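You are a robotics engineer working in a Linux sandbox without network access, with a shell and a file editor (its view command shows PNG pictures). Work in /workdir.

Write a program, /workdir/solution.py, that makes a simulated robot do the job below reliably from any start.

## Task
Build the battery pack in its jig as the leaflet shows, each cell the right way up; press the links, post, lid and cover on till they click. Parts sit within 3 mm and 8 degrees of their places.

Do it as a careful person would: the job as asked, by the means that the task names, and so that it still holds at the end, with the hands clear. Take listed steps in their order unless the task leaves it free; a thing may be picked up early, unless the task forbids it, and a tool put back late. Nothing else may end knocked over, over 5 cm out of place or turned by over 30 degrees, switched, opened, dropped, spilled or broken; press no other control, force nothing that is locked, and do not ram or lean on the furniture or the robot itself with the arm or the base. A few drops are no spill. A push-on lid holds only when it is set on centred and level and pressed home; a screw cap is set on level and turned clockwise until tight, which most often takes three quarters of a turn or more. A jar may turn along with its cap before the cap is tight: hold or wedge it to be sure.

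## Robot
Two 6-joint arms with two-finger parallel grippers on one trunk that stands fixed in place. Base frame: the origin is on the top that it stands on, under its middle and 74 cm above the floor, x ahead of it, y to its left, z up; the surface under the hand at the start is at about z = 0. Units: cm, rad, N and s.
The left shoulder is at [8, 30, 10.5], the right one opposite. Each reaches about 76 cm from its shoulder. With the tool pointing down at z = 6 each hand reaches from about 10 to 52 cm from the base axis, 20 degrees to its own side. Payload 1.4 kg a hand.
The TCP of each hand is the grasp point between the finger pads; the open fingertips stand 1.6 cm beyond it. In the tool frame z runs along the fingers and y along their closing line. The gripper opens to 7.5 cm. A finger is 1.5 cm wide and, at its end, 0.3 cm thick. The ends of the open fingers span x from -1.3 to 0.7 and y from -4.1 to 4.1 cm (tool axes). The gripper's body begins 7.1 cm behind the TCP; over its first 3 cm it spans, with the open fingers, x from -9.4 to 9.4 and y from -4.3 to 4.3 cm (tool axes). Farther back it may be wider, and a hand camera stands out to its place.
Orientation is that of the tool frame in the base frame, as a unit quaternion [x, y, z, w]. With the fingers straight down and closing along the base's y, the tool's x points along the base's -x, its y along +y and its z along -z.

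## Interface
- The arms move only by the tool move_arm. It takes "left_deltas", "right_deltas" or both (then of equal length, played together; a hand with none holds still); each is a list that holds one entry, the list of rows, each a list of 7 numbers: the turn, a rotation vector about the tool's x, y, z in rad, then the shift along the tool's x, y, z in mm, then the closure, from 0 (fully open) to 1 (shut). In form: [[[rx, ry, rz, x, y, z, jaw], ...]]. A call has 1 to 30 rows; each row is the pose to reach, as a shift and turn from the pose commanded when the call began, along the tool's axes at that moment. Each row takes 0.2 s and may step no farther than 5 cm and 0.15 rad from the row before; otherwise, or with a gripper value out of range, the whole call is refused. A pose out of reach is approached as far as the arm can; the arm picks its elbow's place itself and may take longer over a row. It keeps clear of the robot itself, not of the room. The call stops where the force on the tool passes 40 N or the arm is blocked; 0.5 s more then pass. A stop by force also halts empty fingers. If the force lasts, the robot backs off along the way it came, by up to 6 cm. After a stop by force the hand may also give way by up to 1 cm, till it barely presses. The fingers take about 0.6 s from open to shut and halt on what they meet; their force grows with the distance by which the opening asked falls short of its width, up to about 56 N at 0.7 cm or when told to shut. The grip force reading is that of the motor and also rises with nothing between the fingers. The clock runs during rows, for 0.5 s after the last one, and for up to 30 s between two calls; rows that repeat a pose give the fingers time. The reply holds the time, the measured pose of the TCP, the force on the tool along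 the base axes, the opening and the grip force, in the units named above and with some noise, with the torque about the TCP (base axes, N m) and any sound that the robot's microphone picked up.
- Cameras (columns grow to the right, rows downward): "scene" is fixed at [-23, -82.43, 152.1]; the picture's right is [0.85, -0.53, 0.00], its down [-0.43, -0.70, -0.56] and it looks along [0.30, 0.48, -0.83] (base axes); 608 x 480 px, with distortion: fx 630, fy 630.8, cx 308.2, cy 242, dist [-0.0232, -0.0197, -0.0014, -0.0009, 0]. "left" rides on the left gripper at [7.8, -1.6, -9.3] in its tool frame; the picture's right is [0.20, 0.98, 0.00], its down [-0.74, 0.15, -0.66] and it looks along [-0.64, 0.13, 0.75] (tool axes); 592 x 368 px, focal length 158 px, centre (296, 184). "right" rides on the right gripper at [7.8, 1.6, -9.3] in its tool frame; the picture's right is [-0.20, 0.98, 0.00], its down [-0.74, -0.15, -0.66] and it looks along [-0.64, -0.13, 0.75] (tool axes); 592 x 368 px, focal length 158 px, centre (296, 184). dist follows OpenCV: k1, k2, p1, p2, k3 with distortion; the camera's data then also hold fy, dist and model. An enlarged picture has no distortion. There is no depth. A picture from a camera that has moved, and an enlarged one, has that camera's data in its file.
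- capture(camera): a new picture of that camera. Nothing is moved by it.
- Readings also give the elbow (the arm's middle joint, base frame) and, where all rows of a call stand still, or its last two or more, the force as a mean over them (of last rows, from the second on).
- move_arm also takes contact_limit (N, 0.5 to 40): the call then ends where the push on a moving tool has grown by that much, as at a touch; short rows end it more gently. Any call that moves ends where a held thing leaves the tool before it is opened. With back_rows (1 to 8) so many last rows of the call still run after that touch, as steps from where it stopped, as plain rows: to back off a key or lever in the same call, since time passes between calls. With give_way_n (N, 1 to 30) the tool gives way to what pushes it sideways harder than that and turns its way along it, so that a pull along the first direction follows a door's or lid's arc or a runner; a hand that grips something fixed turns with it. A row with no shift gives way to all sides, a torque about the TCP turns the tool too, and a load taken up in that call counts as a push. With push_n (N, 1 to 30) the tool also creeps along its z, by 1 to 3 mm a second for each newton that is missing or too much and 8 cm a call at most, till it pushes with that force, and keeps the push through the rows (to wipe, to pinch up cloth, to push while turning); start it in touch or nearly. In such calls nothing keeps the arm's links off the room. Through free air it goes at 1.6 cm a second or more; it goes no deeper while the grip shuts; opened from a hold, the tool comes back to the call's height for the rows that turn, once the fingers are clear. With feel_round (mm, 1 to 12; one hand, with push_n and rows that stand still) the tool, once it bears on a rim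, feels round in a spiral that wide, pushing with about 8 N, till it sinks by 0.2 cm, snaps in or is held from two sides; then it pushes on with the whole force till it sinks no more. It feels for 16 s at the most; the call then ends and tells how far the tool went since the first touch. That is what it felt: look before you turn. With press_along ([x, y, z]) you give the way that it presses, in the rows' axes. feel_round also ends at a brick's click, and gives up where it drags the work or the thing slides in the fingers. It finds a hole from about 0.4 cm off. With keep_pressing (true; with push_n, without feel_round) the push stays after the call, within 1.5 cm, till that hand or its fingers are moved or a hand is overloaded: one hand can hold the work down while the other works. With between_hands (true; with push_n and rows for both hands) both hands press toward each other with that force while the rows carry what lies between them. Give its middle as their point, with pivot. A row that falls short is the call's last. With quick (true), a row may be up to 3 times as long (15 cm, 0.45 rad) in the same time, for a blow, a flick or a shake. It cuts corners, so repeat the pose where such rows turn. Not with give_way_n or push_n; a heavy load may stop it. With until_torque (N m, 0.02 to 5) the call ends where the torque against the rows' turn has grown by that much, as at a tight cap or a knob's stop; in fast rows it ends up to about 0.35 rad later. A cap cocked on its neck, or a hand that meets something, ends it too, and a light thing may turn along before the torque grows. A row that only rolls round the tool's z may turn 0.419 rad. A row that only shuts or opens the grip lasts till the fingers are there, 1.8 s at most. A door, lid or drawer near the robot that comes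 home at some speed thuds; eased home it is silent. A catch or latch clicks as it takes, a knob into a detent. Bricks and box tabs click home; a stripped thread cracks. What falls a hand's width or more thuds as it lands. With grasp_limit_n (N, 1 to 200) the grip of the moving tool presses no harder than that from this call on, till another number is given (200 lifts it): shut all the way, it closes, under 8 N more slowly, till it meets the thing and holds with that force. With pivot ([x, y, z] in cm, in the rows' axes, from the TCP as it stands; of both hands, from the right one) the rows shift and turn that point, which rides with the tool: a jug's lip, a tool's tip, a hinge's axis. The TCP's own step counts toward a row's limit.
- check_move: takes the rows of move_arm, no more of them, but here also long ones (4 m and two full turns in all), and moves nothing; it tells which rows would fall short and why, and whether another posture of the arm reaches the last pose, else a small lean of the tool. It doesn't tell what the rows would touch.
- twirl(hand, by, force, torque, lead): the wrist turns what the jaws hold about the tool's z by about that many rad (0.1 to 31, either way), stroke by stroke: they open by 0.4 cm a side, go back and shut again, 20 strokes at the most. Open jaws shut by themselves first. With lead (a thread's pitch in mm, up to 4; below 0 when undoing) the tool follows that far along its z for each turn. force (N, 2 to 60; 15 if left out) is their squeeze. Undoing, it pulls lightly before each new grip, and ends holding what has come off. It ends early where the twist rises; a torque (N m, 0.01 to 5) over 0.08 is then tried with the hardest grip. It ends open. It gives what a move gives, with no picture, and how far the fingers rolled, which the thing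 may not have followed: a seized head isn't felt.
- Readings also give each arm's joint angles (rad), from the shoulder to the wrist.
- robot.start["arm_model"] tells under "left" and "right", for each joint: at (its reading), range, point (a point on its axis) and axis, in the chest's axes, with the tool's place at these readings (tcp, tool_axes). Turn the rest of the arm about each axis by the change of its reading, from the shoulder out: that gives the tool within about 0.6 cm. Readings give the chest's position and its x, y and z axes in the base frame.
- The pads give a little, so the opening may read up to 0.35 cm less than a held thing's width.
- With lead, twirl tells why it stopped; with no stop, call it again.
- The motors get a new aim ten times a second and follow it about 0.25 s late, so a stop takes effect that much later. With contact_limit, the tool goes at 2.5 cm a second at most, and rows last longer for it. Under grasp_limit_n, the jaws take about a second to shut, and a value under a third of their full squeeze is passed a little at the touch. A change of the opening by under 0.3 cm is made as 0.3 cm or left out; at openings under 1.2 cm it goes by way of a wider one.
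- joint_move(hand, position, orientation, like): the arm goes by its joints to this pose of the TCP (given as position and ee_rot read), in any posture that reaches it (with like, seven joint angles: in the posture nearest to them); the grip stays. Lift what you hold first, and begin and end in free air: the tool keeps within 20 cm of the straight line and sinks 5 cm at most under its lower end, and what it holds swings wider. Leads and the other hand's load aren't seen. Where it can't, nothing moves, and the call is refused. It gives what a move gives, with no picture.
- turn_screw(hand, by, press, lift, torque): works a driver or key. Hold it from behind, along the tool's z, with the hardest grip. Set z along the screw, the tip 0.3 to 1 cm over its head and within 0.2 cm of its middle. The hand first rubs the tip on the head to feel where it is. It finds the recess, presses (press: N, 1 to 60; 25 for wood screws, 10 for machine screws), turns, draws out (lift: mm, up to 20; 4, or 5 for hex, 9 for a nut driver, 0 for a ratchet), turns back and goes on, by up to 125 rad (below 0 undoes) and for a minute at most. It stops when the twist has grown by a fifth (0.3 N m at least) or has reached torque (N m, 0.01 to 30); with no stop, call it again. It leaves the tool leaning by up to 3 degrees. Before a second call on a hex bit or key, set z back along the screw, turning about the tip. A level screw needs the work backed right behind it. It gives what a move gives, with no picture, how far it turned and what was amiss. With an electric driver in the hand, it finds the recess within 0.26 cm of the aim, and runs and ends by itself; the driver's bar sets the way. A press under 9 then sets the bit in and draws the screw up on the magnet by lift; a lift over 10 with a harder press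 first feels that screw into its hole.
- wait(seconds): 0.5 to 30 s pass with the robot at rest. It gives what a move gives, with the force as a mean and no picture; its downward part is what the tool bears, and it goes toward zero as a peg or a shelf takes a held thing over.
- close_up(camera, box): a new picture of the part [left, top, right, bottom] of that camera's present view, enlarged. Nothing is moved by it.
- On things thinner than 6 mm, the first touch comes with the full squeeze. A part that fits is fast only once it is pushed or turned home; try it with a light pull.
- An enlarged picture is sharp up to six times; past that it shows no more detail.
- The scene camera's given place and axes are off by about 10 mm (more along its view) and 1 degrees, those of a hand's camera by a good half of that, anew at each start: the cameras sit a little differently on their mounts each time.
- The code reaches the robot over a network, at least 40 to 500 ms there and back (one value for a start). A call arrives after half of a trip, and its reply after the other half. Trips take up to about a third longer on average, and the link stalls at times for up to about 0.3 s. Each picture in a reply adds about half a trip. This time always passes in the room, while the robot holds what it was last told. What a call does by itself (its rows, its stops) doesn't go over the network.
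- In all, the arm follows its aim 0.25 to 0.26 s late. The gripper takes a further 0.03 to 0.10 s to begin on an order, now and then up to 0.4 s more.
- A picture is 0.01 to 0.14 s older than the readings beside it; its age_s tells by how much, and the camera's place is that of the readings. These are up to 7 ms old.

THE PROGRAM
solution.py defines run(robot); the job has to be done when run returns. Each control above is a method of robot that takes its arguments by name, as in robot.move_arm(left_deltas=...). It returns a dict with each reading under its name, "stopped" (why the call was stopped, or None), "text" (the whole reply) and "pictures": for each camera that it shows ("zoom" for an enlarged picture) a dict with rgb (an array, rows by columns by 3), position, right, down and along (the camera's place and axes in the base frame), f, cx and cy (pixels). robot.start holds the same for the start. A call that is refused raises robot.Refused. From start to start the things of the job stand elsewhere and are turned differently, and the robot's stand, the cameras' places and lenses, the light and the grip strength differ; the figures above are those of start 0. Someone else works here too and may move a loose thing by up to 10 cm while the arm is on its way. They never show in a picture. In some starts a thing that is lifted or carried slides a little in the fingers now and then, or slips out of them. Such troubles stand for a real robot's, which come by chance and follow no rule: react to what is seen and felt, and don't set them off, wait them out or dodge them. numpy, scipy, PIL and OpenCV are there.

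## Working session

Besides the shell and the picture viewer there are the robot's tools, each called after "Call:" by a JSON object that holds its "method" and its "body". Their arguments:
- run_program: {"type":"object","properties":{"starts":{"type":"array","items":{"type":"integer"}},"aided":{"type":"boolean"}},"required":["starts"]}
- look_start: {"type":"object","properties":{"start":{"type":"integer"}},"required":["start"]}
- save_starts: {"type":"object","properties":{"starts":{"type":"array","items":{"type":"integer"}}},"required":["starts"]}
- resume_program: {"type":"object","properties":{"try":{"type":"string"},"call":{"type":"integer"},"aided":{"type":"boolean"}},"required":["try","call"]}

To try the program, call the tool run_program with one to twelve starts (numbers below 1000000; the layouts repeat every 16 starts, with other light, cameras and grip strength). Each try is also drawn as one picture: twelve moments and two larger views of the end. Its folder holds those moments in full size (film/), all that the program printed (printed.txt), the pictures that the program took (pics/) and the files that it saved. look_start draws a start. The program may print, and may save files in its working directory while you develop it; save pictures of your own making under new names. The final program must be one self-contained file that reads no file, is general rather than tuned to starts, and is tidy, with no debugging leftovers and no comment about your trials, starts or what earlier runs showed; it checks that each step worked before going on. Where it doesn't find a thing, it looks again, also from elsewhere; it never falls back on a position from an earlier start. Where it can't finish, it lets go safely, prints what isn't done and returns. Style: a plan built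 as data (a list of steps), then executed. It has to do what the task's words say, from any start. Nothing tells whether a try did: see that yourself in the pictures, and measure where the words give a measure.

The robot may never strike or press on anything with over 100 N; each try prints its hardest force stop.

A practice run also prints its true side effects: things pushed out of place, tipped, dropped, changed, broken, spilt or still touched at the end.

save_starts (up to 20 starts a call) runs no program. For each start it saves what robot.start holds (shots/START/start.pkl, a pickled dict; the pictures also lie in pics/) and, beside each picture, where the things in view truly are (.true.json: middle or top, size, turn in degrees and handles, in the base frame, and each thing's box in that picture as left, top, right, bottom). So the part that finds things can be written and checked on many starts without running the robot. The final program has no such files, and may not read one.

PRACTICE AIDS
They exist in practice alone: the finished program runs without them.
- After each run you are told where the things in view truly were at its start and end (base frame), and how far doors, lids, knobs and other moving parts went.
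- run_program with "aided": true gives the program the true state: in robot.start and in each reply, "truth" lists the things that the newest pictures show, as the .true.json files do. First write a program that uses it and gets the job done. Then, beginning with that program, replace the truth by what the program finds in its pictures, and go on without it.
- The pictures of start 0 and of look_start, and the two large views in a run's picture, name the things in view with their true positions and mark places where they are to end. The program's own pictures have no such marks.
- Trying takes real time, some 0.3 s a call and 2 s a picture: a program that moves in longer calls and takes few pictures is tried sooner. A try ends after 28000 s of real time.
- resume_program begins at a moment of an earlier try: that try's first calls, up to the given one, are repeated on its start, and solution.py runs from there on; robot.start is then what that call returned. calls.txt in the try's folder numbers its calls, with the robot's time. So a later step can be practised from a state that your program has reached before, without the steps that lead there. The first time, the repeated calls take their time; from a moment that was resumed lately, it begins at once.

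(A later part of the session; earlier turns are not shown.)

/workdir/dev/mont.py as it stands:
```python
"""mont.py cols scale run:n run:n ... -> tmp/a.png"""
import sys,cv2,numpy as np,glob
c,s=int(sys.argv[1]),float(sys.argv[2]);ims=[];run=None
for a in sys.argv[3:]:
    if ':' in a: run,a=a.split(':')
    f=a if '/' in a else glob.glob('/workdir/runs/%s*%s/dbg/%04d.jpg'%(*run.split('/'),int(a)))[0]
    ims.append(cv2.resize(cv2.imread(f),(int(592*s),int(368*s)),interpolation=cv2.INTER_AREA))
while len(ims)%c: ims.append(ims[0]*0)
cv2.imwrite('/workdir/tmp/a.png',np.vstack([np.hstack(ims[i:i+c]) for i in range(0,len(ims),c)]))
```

View /workdir/tmp/in_a.png

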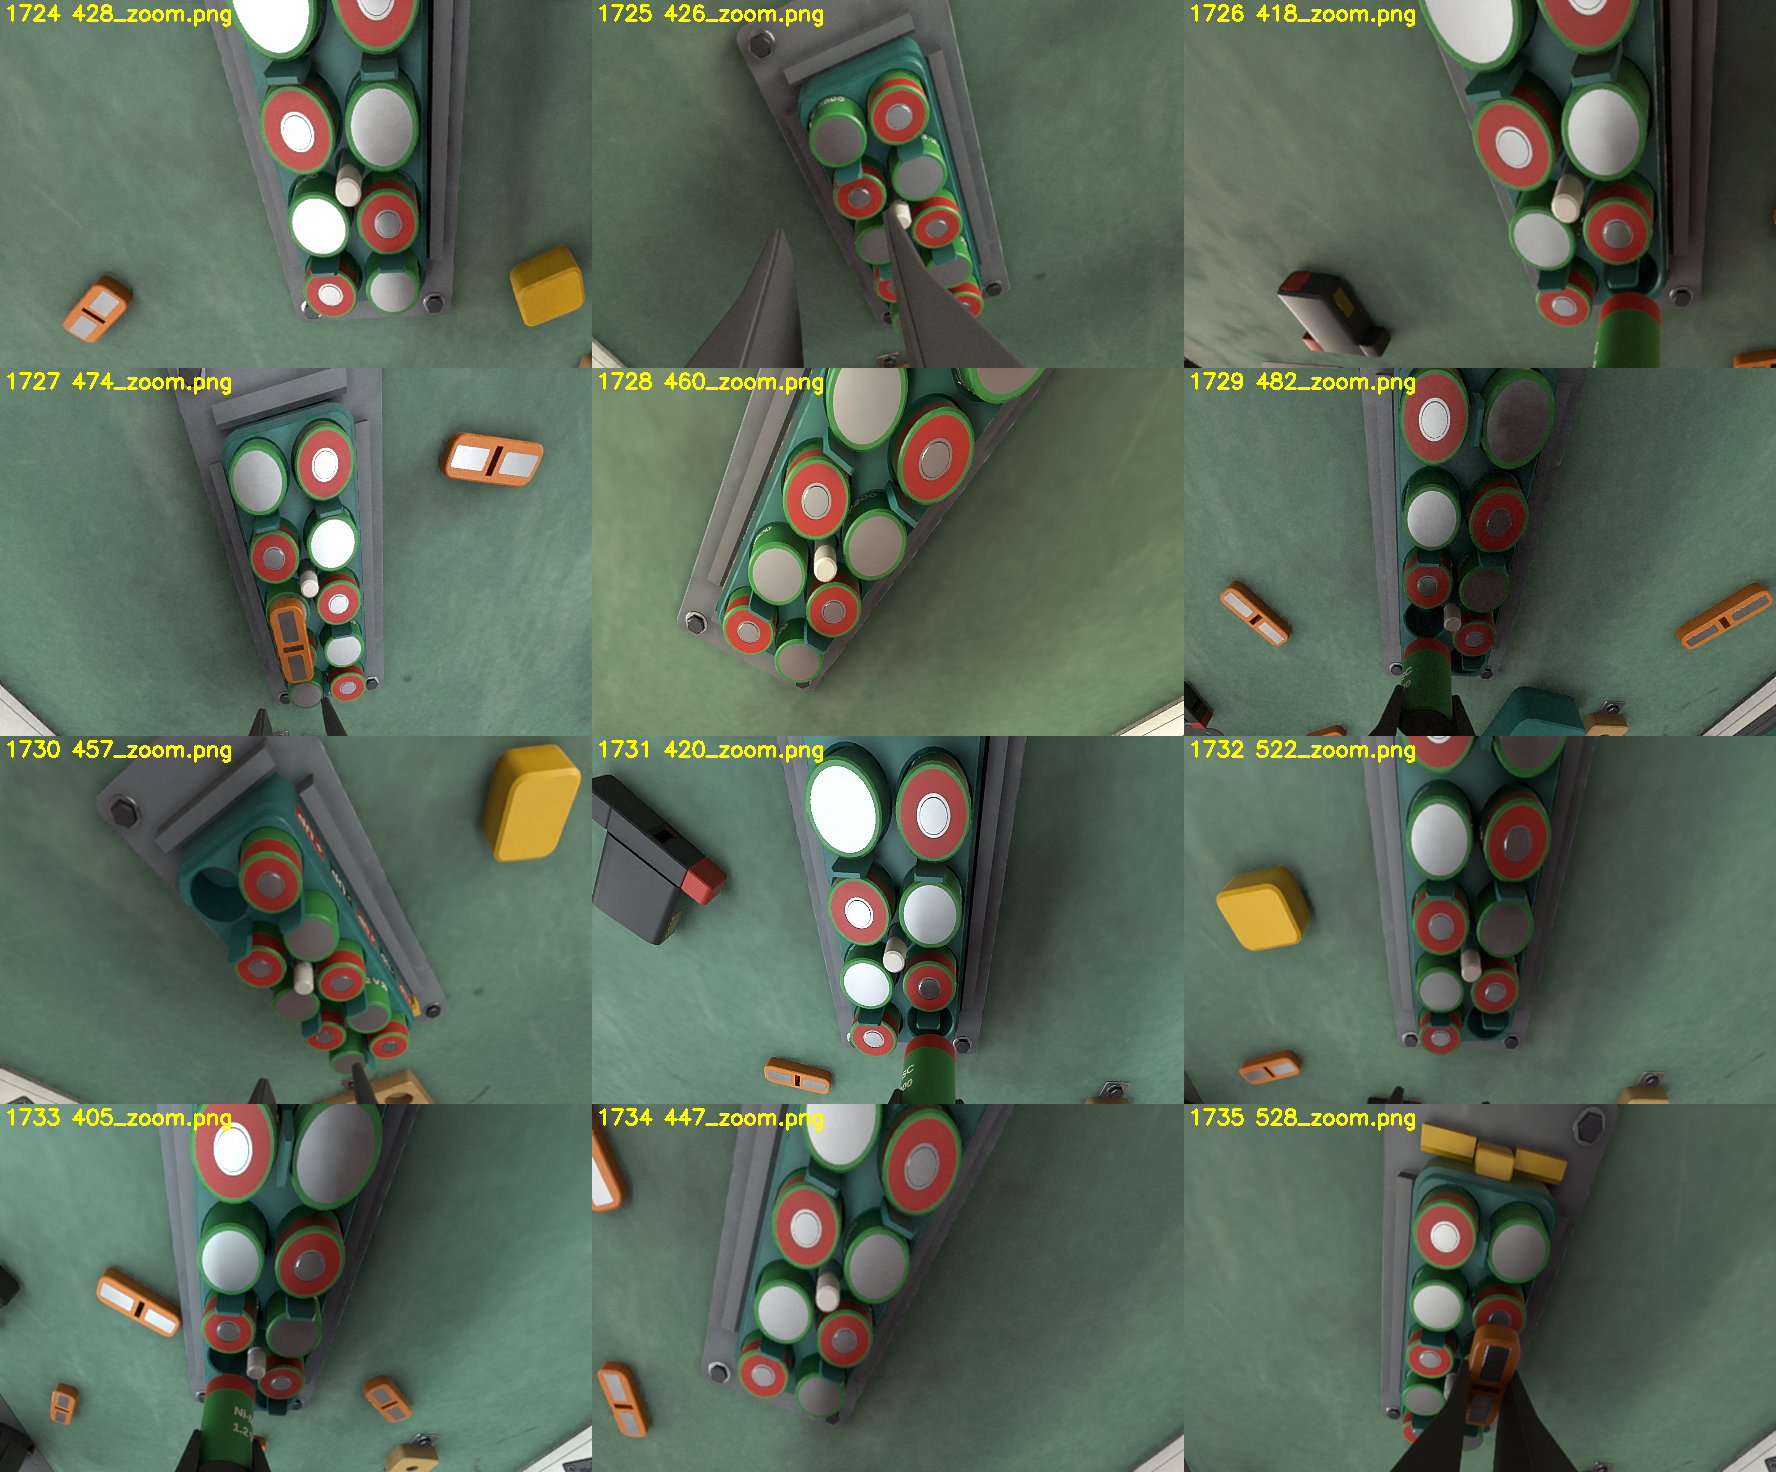

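View /workdir/tmp/in_b.png

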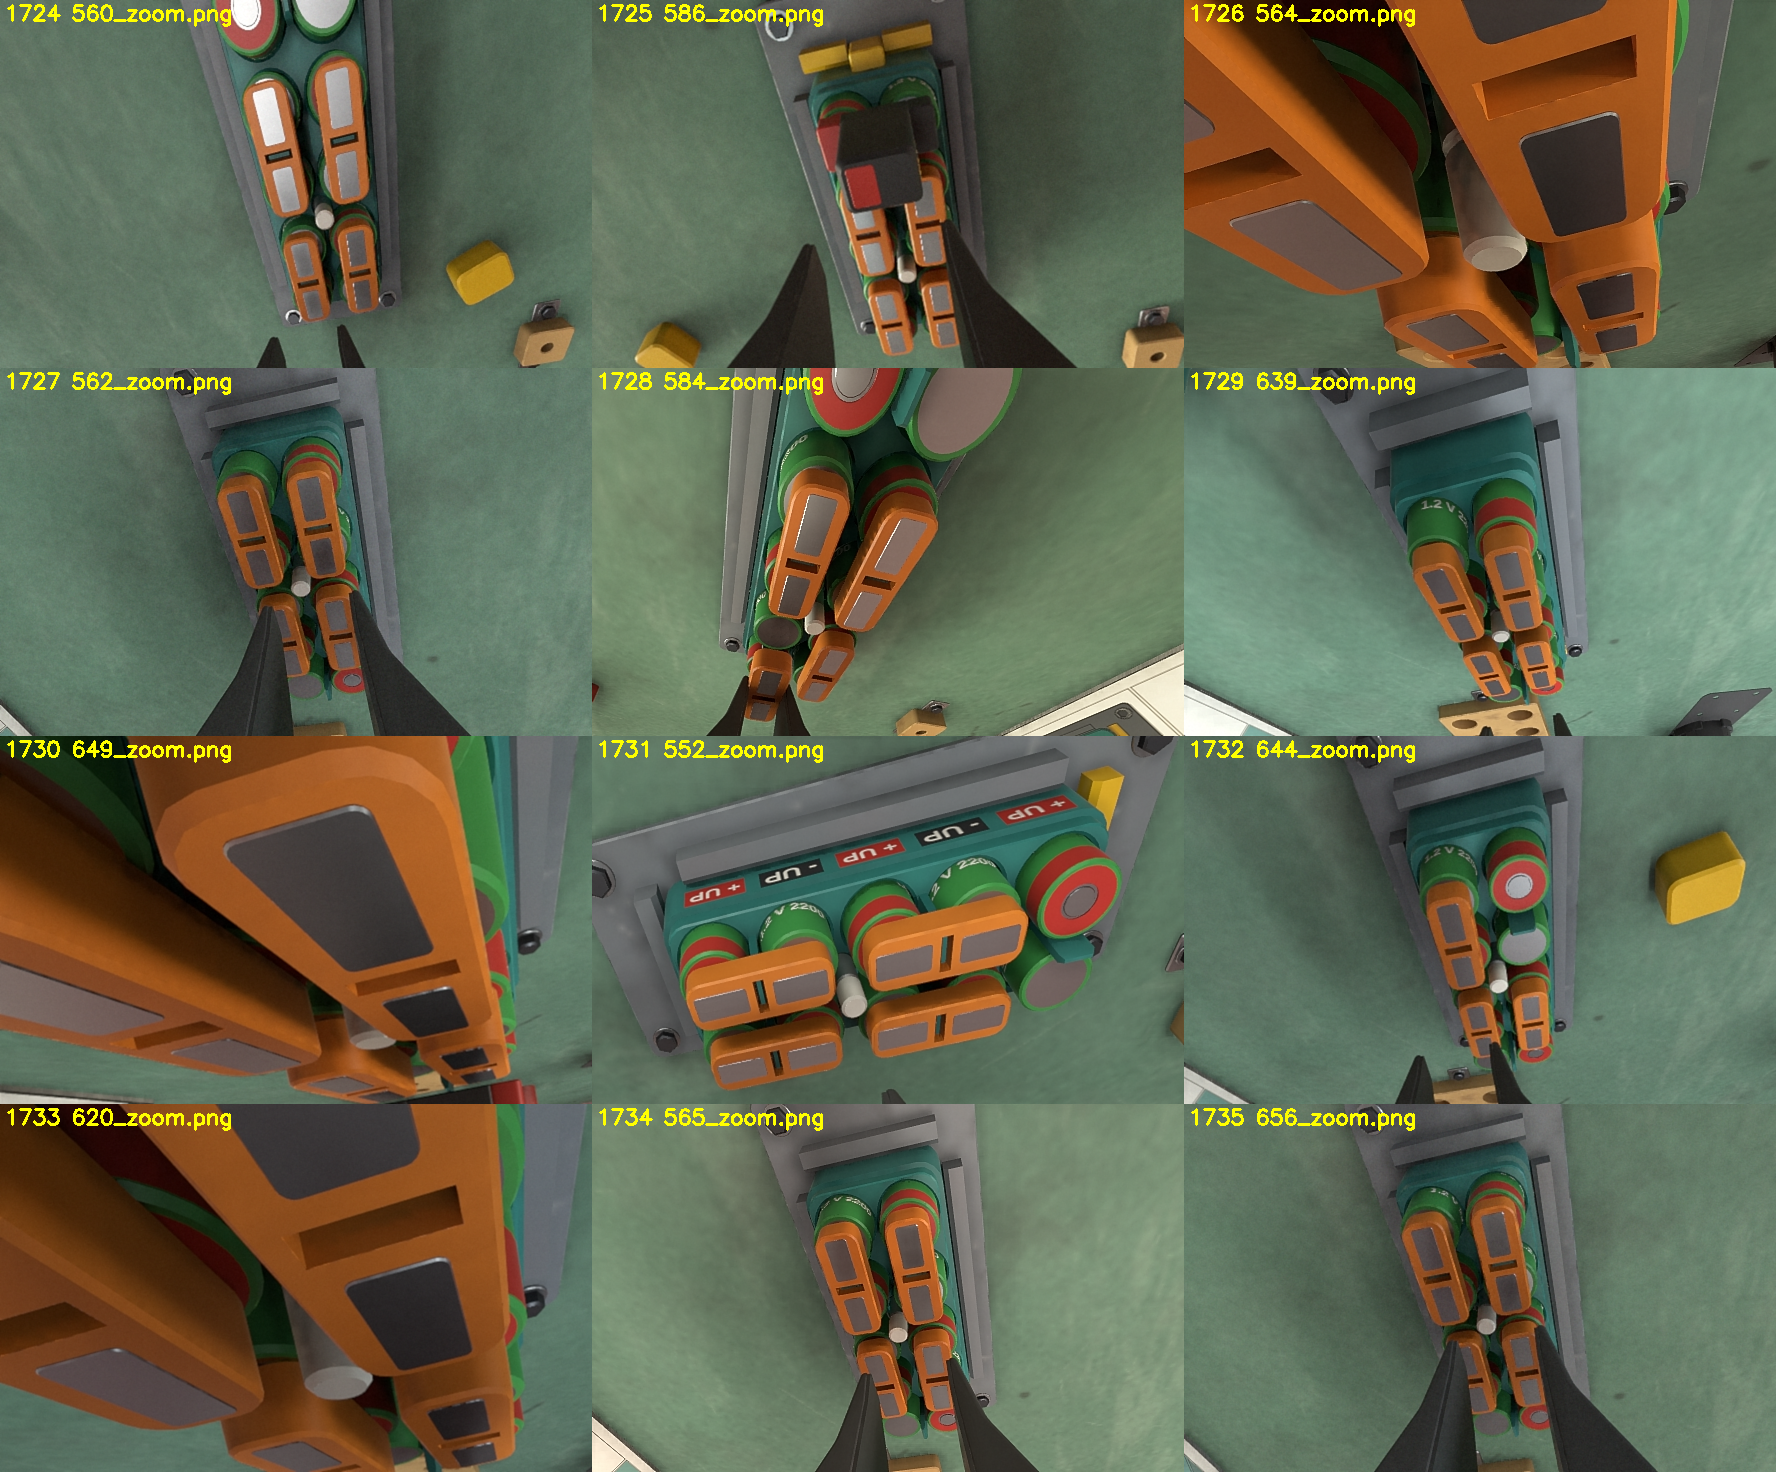

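```bash
cd /workdir; for s in 1731 1735; do ls -v runs/055_start$s/pics/*.png | xargs -n1 basename | tail -62 | tr '\n' ' ' | sed 's/.png//g'; echo; done; awk '{d=$2-p; p=$2; if($1>530) printf "%s:%s%.1f ",$1,substr($4,1,2),d}' runs/055_start1731/calls.txt
```

```text
539_zoom 540_zoom 552_zoom 553_zoom 556_right 557_zoom 563_zoom 565_zoom 575_right 576_zoom 583_zoom 586_zoom 587_zoom 588_zoom 589_zoom 590_zoom 591_zoom 668_zoom 669_zoom 670_zoom 671_zoom 672_zoom 673_zoom 743_zoom 744_zoom 745_zoom 746_zoom 747_zoom 748_zoom 806_zoom 816_right 817_zoom 823_zoom 826_zoom 836_left 837_zoom 842_zoom 844_zoom 845_zoom 859_zoom 860_zoom 866_right 867_zoom 872_zoom 874_zoom 875_zoom 898_zoom 899_zoom 900_zoom 908_left 909_zoom 913_left 914_zoom 919_zoom 921_zoom 930_left 931_zoom 937_zoom 939_zoom 940_zoom 954_zoom 955_zoom 
545_zoom 550_right 551_zoom 557_zoom 559_zoom 560_zoom 576_zoom 577_zoom 581_right 582_zoom 588_zoom 590_zoom 591_zoom 604_zoom 605_zoom 613_left 614_zoom 619_zoom 623_zoom 634_right 635_zoom 640_zoom 642_zoom 643_zoom 656_zoom 657_zoom 662_right 663_zoom 669_zoom 672_zoom 673_zoom 674_zoom 675_zoom 676_zoom 677_zoom 703_zoom 704_zoom 705_zoom 706_zoom 707_zoom 708_zoom 726_zoom 727_zoom 728_zoom 729_zoom 730_zoom 731_zoom 736_right 737_zoom 744_zoom 747_zoom 748_zoom 767_zoom 768_zoom 769_zoom 772_right 773_zoom 778_zoom 780_zoom 781_zoom 799_zoom 800_zoom 
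531:mo1.7 532:cl0.2 533:mo7.6 534:mo4.4 535:cl0.2 536:cl0.5 537:cl0.7 538:cl0.6 539:cl0.5 540:cl0.3 541:mo1.4 542:mo1.5 543:mo1.0 544:mo4.9 545:mo0.9 546:mo0.9 547:mo1.4 548:mo1.1 549:mo4.5 550:mo0.9 551:mo0.9 552:mo0.9 553:mo0.9 554:mo0.8 555:mo1.5 556:mo1.1 557:mo4.5 558:mo0.9 559:mo1.0 560:mo0.8 561:mo0.9 562:mo1.0 563:mo1.1 564:mo4.5 565:mo0.8 566:mo1.1 567:mo0.9 568:mo1.5 569:mo1.1 570:mo4.5 571:mo0.9 572:mo1.4 573:mo1.1 574:mo4.5 575:mo0.8 576:mo0.9 577:mo0.9 578:mo0.9 579:mo0.8 580:mo1.5 581:mo1.1 582:mo4.8 583:mo0.9 584:mo0.9 585:mo1.5 586:mo1.1 587:mo4.5 588:mo1.0 589:mo0.8 590:mo1.0 591:mo0.8 592:mo0.9 593:mo1.6 594:mo1.1 595:mo1.2 596:mo1.1 597:mo1.2 598:mo1.0 599:mo1.1 600:mo1.1 601:mo1.1 602:mo1.0 603:mo1.1 604:mo1.1 605:mo1.1 606:mo1.1 607:mo1.1 608:mo1.2 609:mo1.3 610:mo3.7 611:mo1.8 612:mo0.9 613:mo0.9 614:mo1.5 615:cl0.2 616:cl0.8 617:cl0.6 618:cl0.6 619:cl0.5 620:cl0.4 621:mo1.2 622:mo0.9 623:mo1.5 624:mo1.1 625:mo4.9 626:mo0.9 627:mo0.9 628:mo0.8 629:mo0.9 630:mo0.9 631:mo1.5 632:mo1.0 633:mo4.5 634:mo0.9 635:mo0.9 636:mo0.9 637:mo0.8 638:mo1.0 639:mo1.5 640:mo1.1 641:mo4.4 642:mo0.9 643:mo0.9 644:mo1.6 645:mo1.1 646:mo4.5 647:mo0.8 648:mo1.5 649:mo1.1 650:mo4.4 651:mo0.9 652:mo0.9 653:mo1.5 654:mo1.0 655:mo4.5 656:mo0.9 657:mo0.9 658:mo1.4 659:mo1.1 660:mo4.5 661:mo0.9 662:mo0.8 663:mo0.9 664:mo1.5 665:mo1.1 666:mo4.4 667:mo1.5 668:mo1.1 669:mo1.1 670:mo1.0 671:mo1.1 672:mo1.1 673:mo1.1 674:mo1.0 675:mo1.1 676:mo1.1 677:mo1.1 678:mo1.1 679:mo1.1 680:mo1.1 681:mo1.0 682:mo1.2 683:mo3.7 684:mo2.0 685:mo0.9 686:mo0.8 687:mo7.5 688:cl0.2 689:cl0.6 690:cl0.8 691:cl0.8 692:cl0.5 693:cl0.5 694:mo1.4 695:mo0.8 696:mo0.9 697:mo0.9 698:mo0.9 699:mo1.5 700:mo1.1 701:mo4.4 702:mo1.0 703:mo0.8 704:mo1.5 705:mo1.1 706:mo4.5 707:mo1.0 708:mo0.8 709:mo1.5 710:mo1.1 711:mo4.5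 712:mo0.8 713:mo1.0 714:mo0.9 715:mo1.5 716:mo1.2 717:mo4.5 718:mo0.9 719:mo1.5 720:mo1.1 721:mo4.4 722:mo1.0 723:mo0.8 724:mo1.1 725:mo1.1 726:mo4.5 727:mo1.5 728:mo1.1 729:mo1.1 730:mo1.1 731:mo1.0 732:mo1.1 733:mo1.1 734:mo1.0 735:mo1.1 736:mo1.1 737:mo1.1 738:mo1.0 739:mo1.1 740:mo1.1 741:mo1.1 742:mo1.1 743:mo3.6 744:mo1.9 745:mo0.9 746:mo0.8 747:mo16.3 748:mo4.5 749:cl0.1 750:mo2.0 751:mo1.1 752:mo0.8 753:mo1.1 754:mo1.7 755:mo8.5 756:mo7.3 757:mo4.6 758:mo1.1 759:ca0.2 760:cl0.8 761:mo2.4 762:mo2.0 763:mo1.1 764:mo1.7 765:cl0.1 766:mo13.8 767:mo4.9 768:cl0.2 769:mo1.8 770:mo1.5 771:mo0.9 772:mo1.2 773:mo1.6 774:mo1.0 775:mo5.1 776:mo6.5 777:mo1.0 778:ca0.2 779:cl0.8 780:mo2.2 781:mo2.5 782:mo1.1 783:mo1.7 784:cl0.1 785:mo3.5 786:cl0.2 787:cl0.7 788:mo1.2 789:mo0.9 790:mo1.5 791:mo0.9 792:mo0.9 793:mo1.0 794:mo1.1 795:mo1.1 796:mo1.5 797:mo1.4 798:mo1.6 799:mo0.9 800:cl0.2 801:cl0.5 802:mo1.2 803:mo6.7 804:mo7.0 805:mo0.8 806:mo1.1 807:ca0.2 808:cl0.6 809:mo2.1 810:mo2.1 811:mo1.6 812:mo1.7 813:cl0.2 814:mo5.9 815:cl0.1 816:cl0.5 817:mo1.3 818:mo0.9 819:mo0.9 820:mo0.8 821:mo1.0 822:mo1.5 823:mo1.6 824:mo1.4 825:mo1.6 826:mo1.5 827:mo1.5 828:mo1.5 829:mo1.4 830:mo1.5 831:mo1.1 832:mo0.8 833:mo1.1 834:mo1.1 835:mo1.1 836:mo1.1 837:mo1.7 838:mo0.9 839:cl0.2 840:cl0.3 841:cl0.6 842:mo1.3 843:mo7.0 844:mo1.5 845:mo7.3 846:mo1.3 847:mo1.1 848:ca0.2 849:cl0.4 850:mo6.8 851:mo6.7 852:mo0.9 853:ca0.2 854:cl0.4 855:mo1.6 856:mo2.2 857:mo1.2 858:mo1.7 859:cl0.2 860:mo11.7 861:cl0.1 862:mo1.8 863:mo1.5 864:mo0.9 865:mo1.1 866:mo1.7 867:mo1.0 868:mo6.5 869:mo1.1 870:ca0.2 871:cl0.9 872:mo2.0 873:mo2.0 874:mo1.5 875:mo1.7 876:cl0.2 877:mo3.6 878:cl0.2 879:cl0.9 880:mo1.1 881:mo0.9 882:mo1.5 883:mo1.5 884:mo1.0 885:mo1.1 886:mo1.1 887:mo1.0 888:mo1.1 889:mo1.5 890:mo1.1 891:mo1.6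 892:mo1.0 893:cl0.2 894:cl0.6 895:mo1.3 896:mo0.9 897:mo0.9 898:mo0.8 899:mo7.2 
```

```bash
cd /workdir; R=runs/055_start1731/pics; S=runs/055_start1735/pics; python3 dev/mont.py 4 0.75 $R/583_zoom.png $R/590_zoom.png $R/591_zoom.png $R/673_zoom.png $R/748_zoom.png $R/806_zoom.png $R/859_zoom.png $R/860_zoom.png $S/669_zoom.png $S/677_zoom.png $S/708_zoom.png $S/731_zoom.png
```

```text
(no output)
```

View /workdir/tmp/a.png

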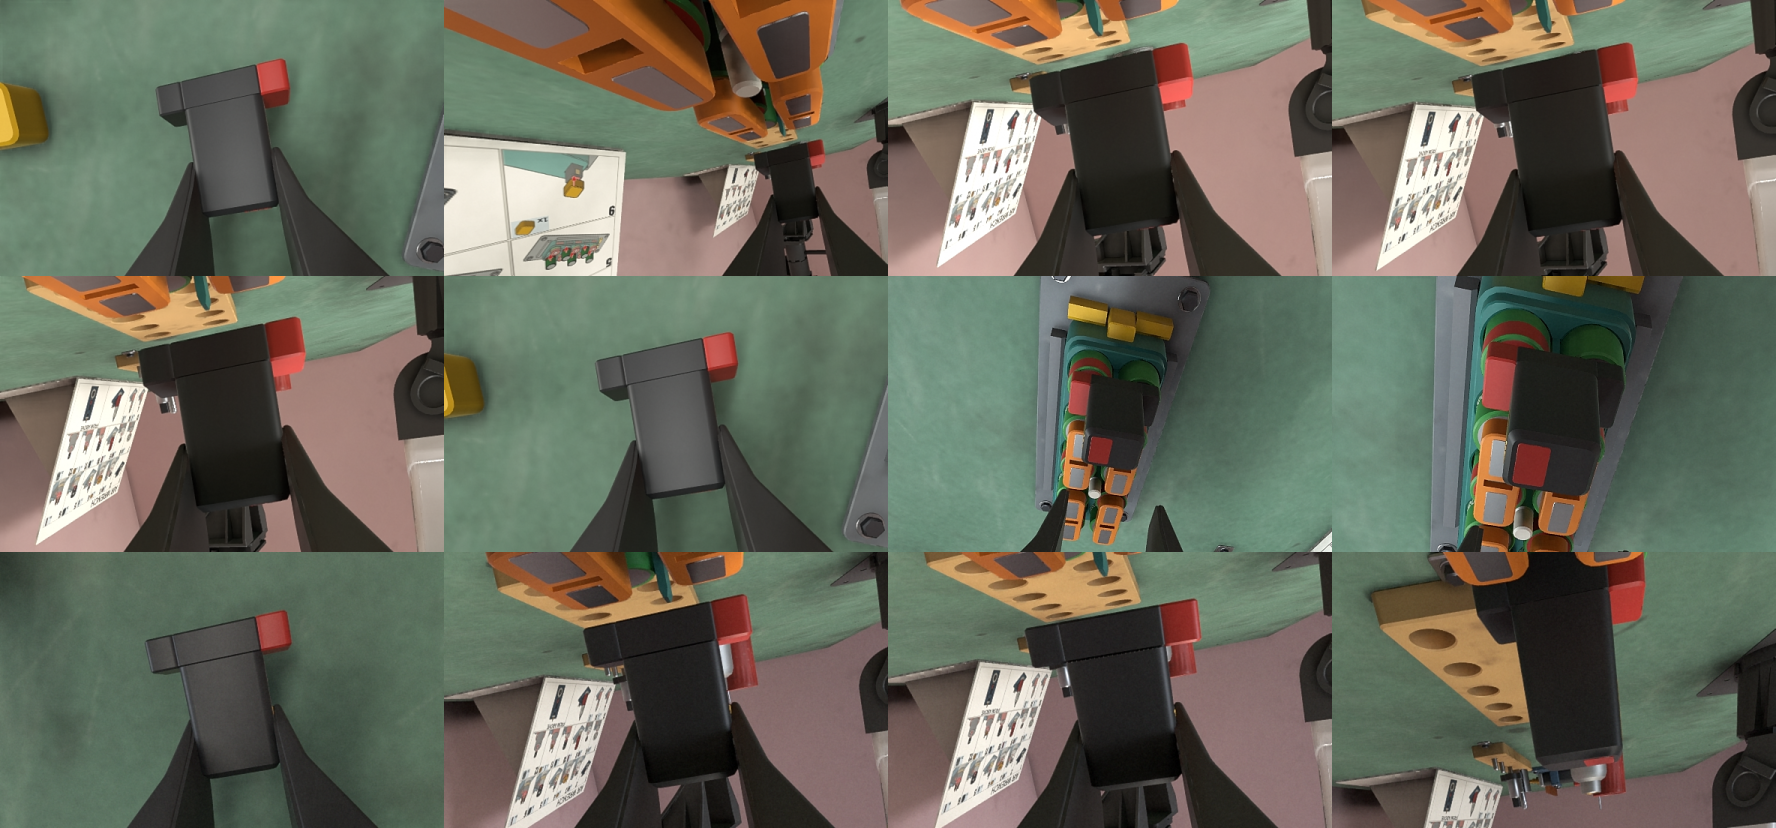

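```bash
cd /workdir; cmp solution.py runs/055_start1735/solution.py && echo same; grep -c "dbg\|pickle\|truth\|open(" solution.py; tail -34 solution.py
```

```text
same
0


# ---------------------------------------------------------------- the plan

HOLE_FLOOR, CELL_TOP = 0.3, 4.6
PLUS_UP = [hole for number, hole in enumerate(HOLES) if number % 4 in (1, 2)]
MINUS_UP = [hole for hole in HOLES if hole not in PLUS_UP]
CELL_DROPS = (0.0, 1.45, 1.8)

PLAN = [
    Step("base into the jig", BASE, JIG, shift(z=0.4), entered=0.35, steepest=0.63),
    Step("heat sensor into its hole", SENSOR, BASE, shift(*SENSOR_HOLE, 1.2), entered=1.0, drops=(0.0, 0.7)),
    *[Step(f"plus-up cell {number}", CELL, BASE, shift(*hole, HOLE_FLOOR), entered=1.9, drops=CELL_DROPS)
      for number, hole in enumerate(PLUS_UP, 1)],
    *[Step(f"minus-up cell {number}", CELL, BASE, shift(*hole, CELL_TOP) @ FLIPPED, entered=1.9, drops=CELL_DROPS)
      for number, hole in enumerate(MINUS_UP, 1)],
    *[Step(f"link {number}", LINK, BASE, shift(*fin, CELL_TOP), entered=0.45, clicks=True, steepest=0.63)
      for number, fin in enumerate(LINK_FINS, 1)],
    Step("terminal post", POST, BASE, shift(*POST_FIN, CELL_TOP), entered=0.45, clicks=True),
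    Step("lid", LID, BASE, shift(z=2.4), entered=0.4, clicks=True, steepest=0.63),
    Step("contact cover", COVER, LID, shift(*POST_FIN, 4.85), entered=1.2, clicks=True, steepest=0.63),
]


def run(robot):
    builder, to_do = Builder(robot), list(PLAN)
    try:
        builder.begin()
        while to_do:
            builder.accomplish(to_do[0])
            to_do.pop(0)
    except (Trouble, Hopeless, robot.Refused) as trouble:
        print(f"Stopped: {trouble}. Not done: {', '.join(step.name for step in to_do)}.")
    builder.finish()
```

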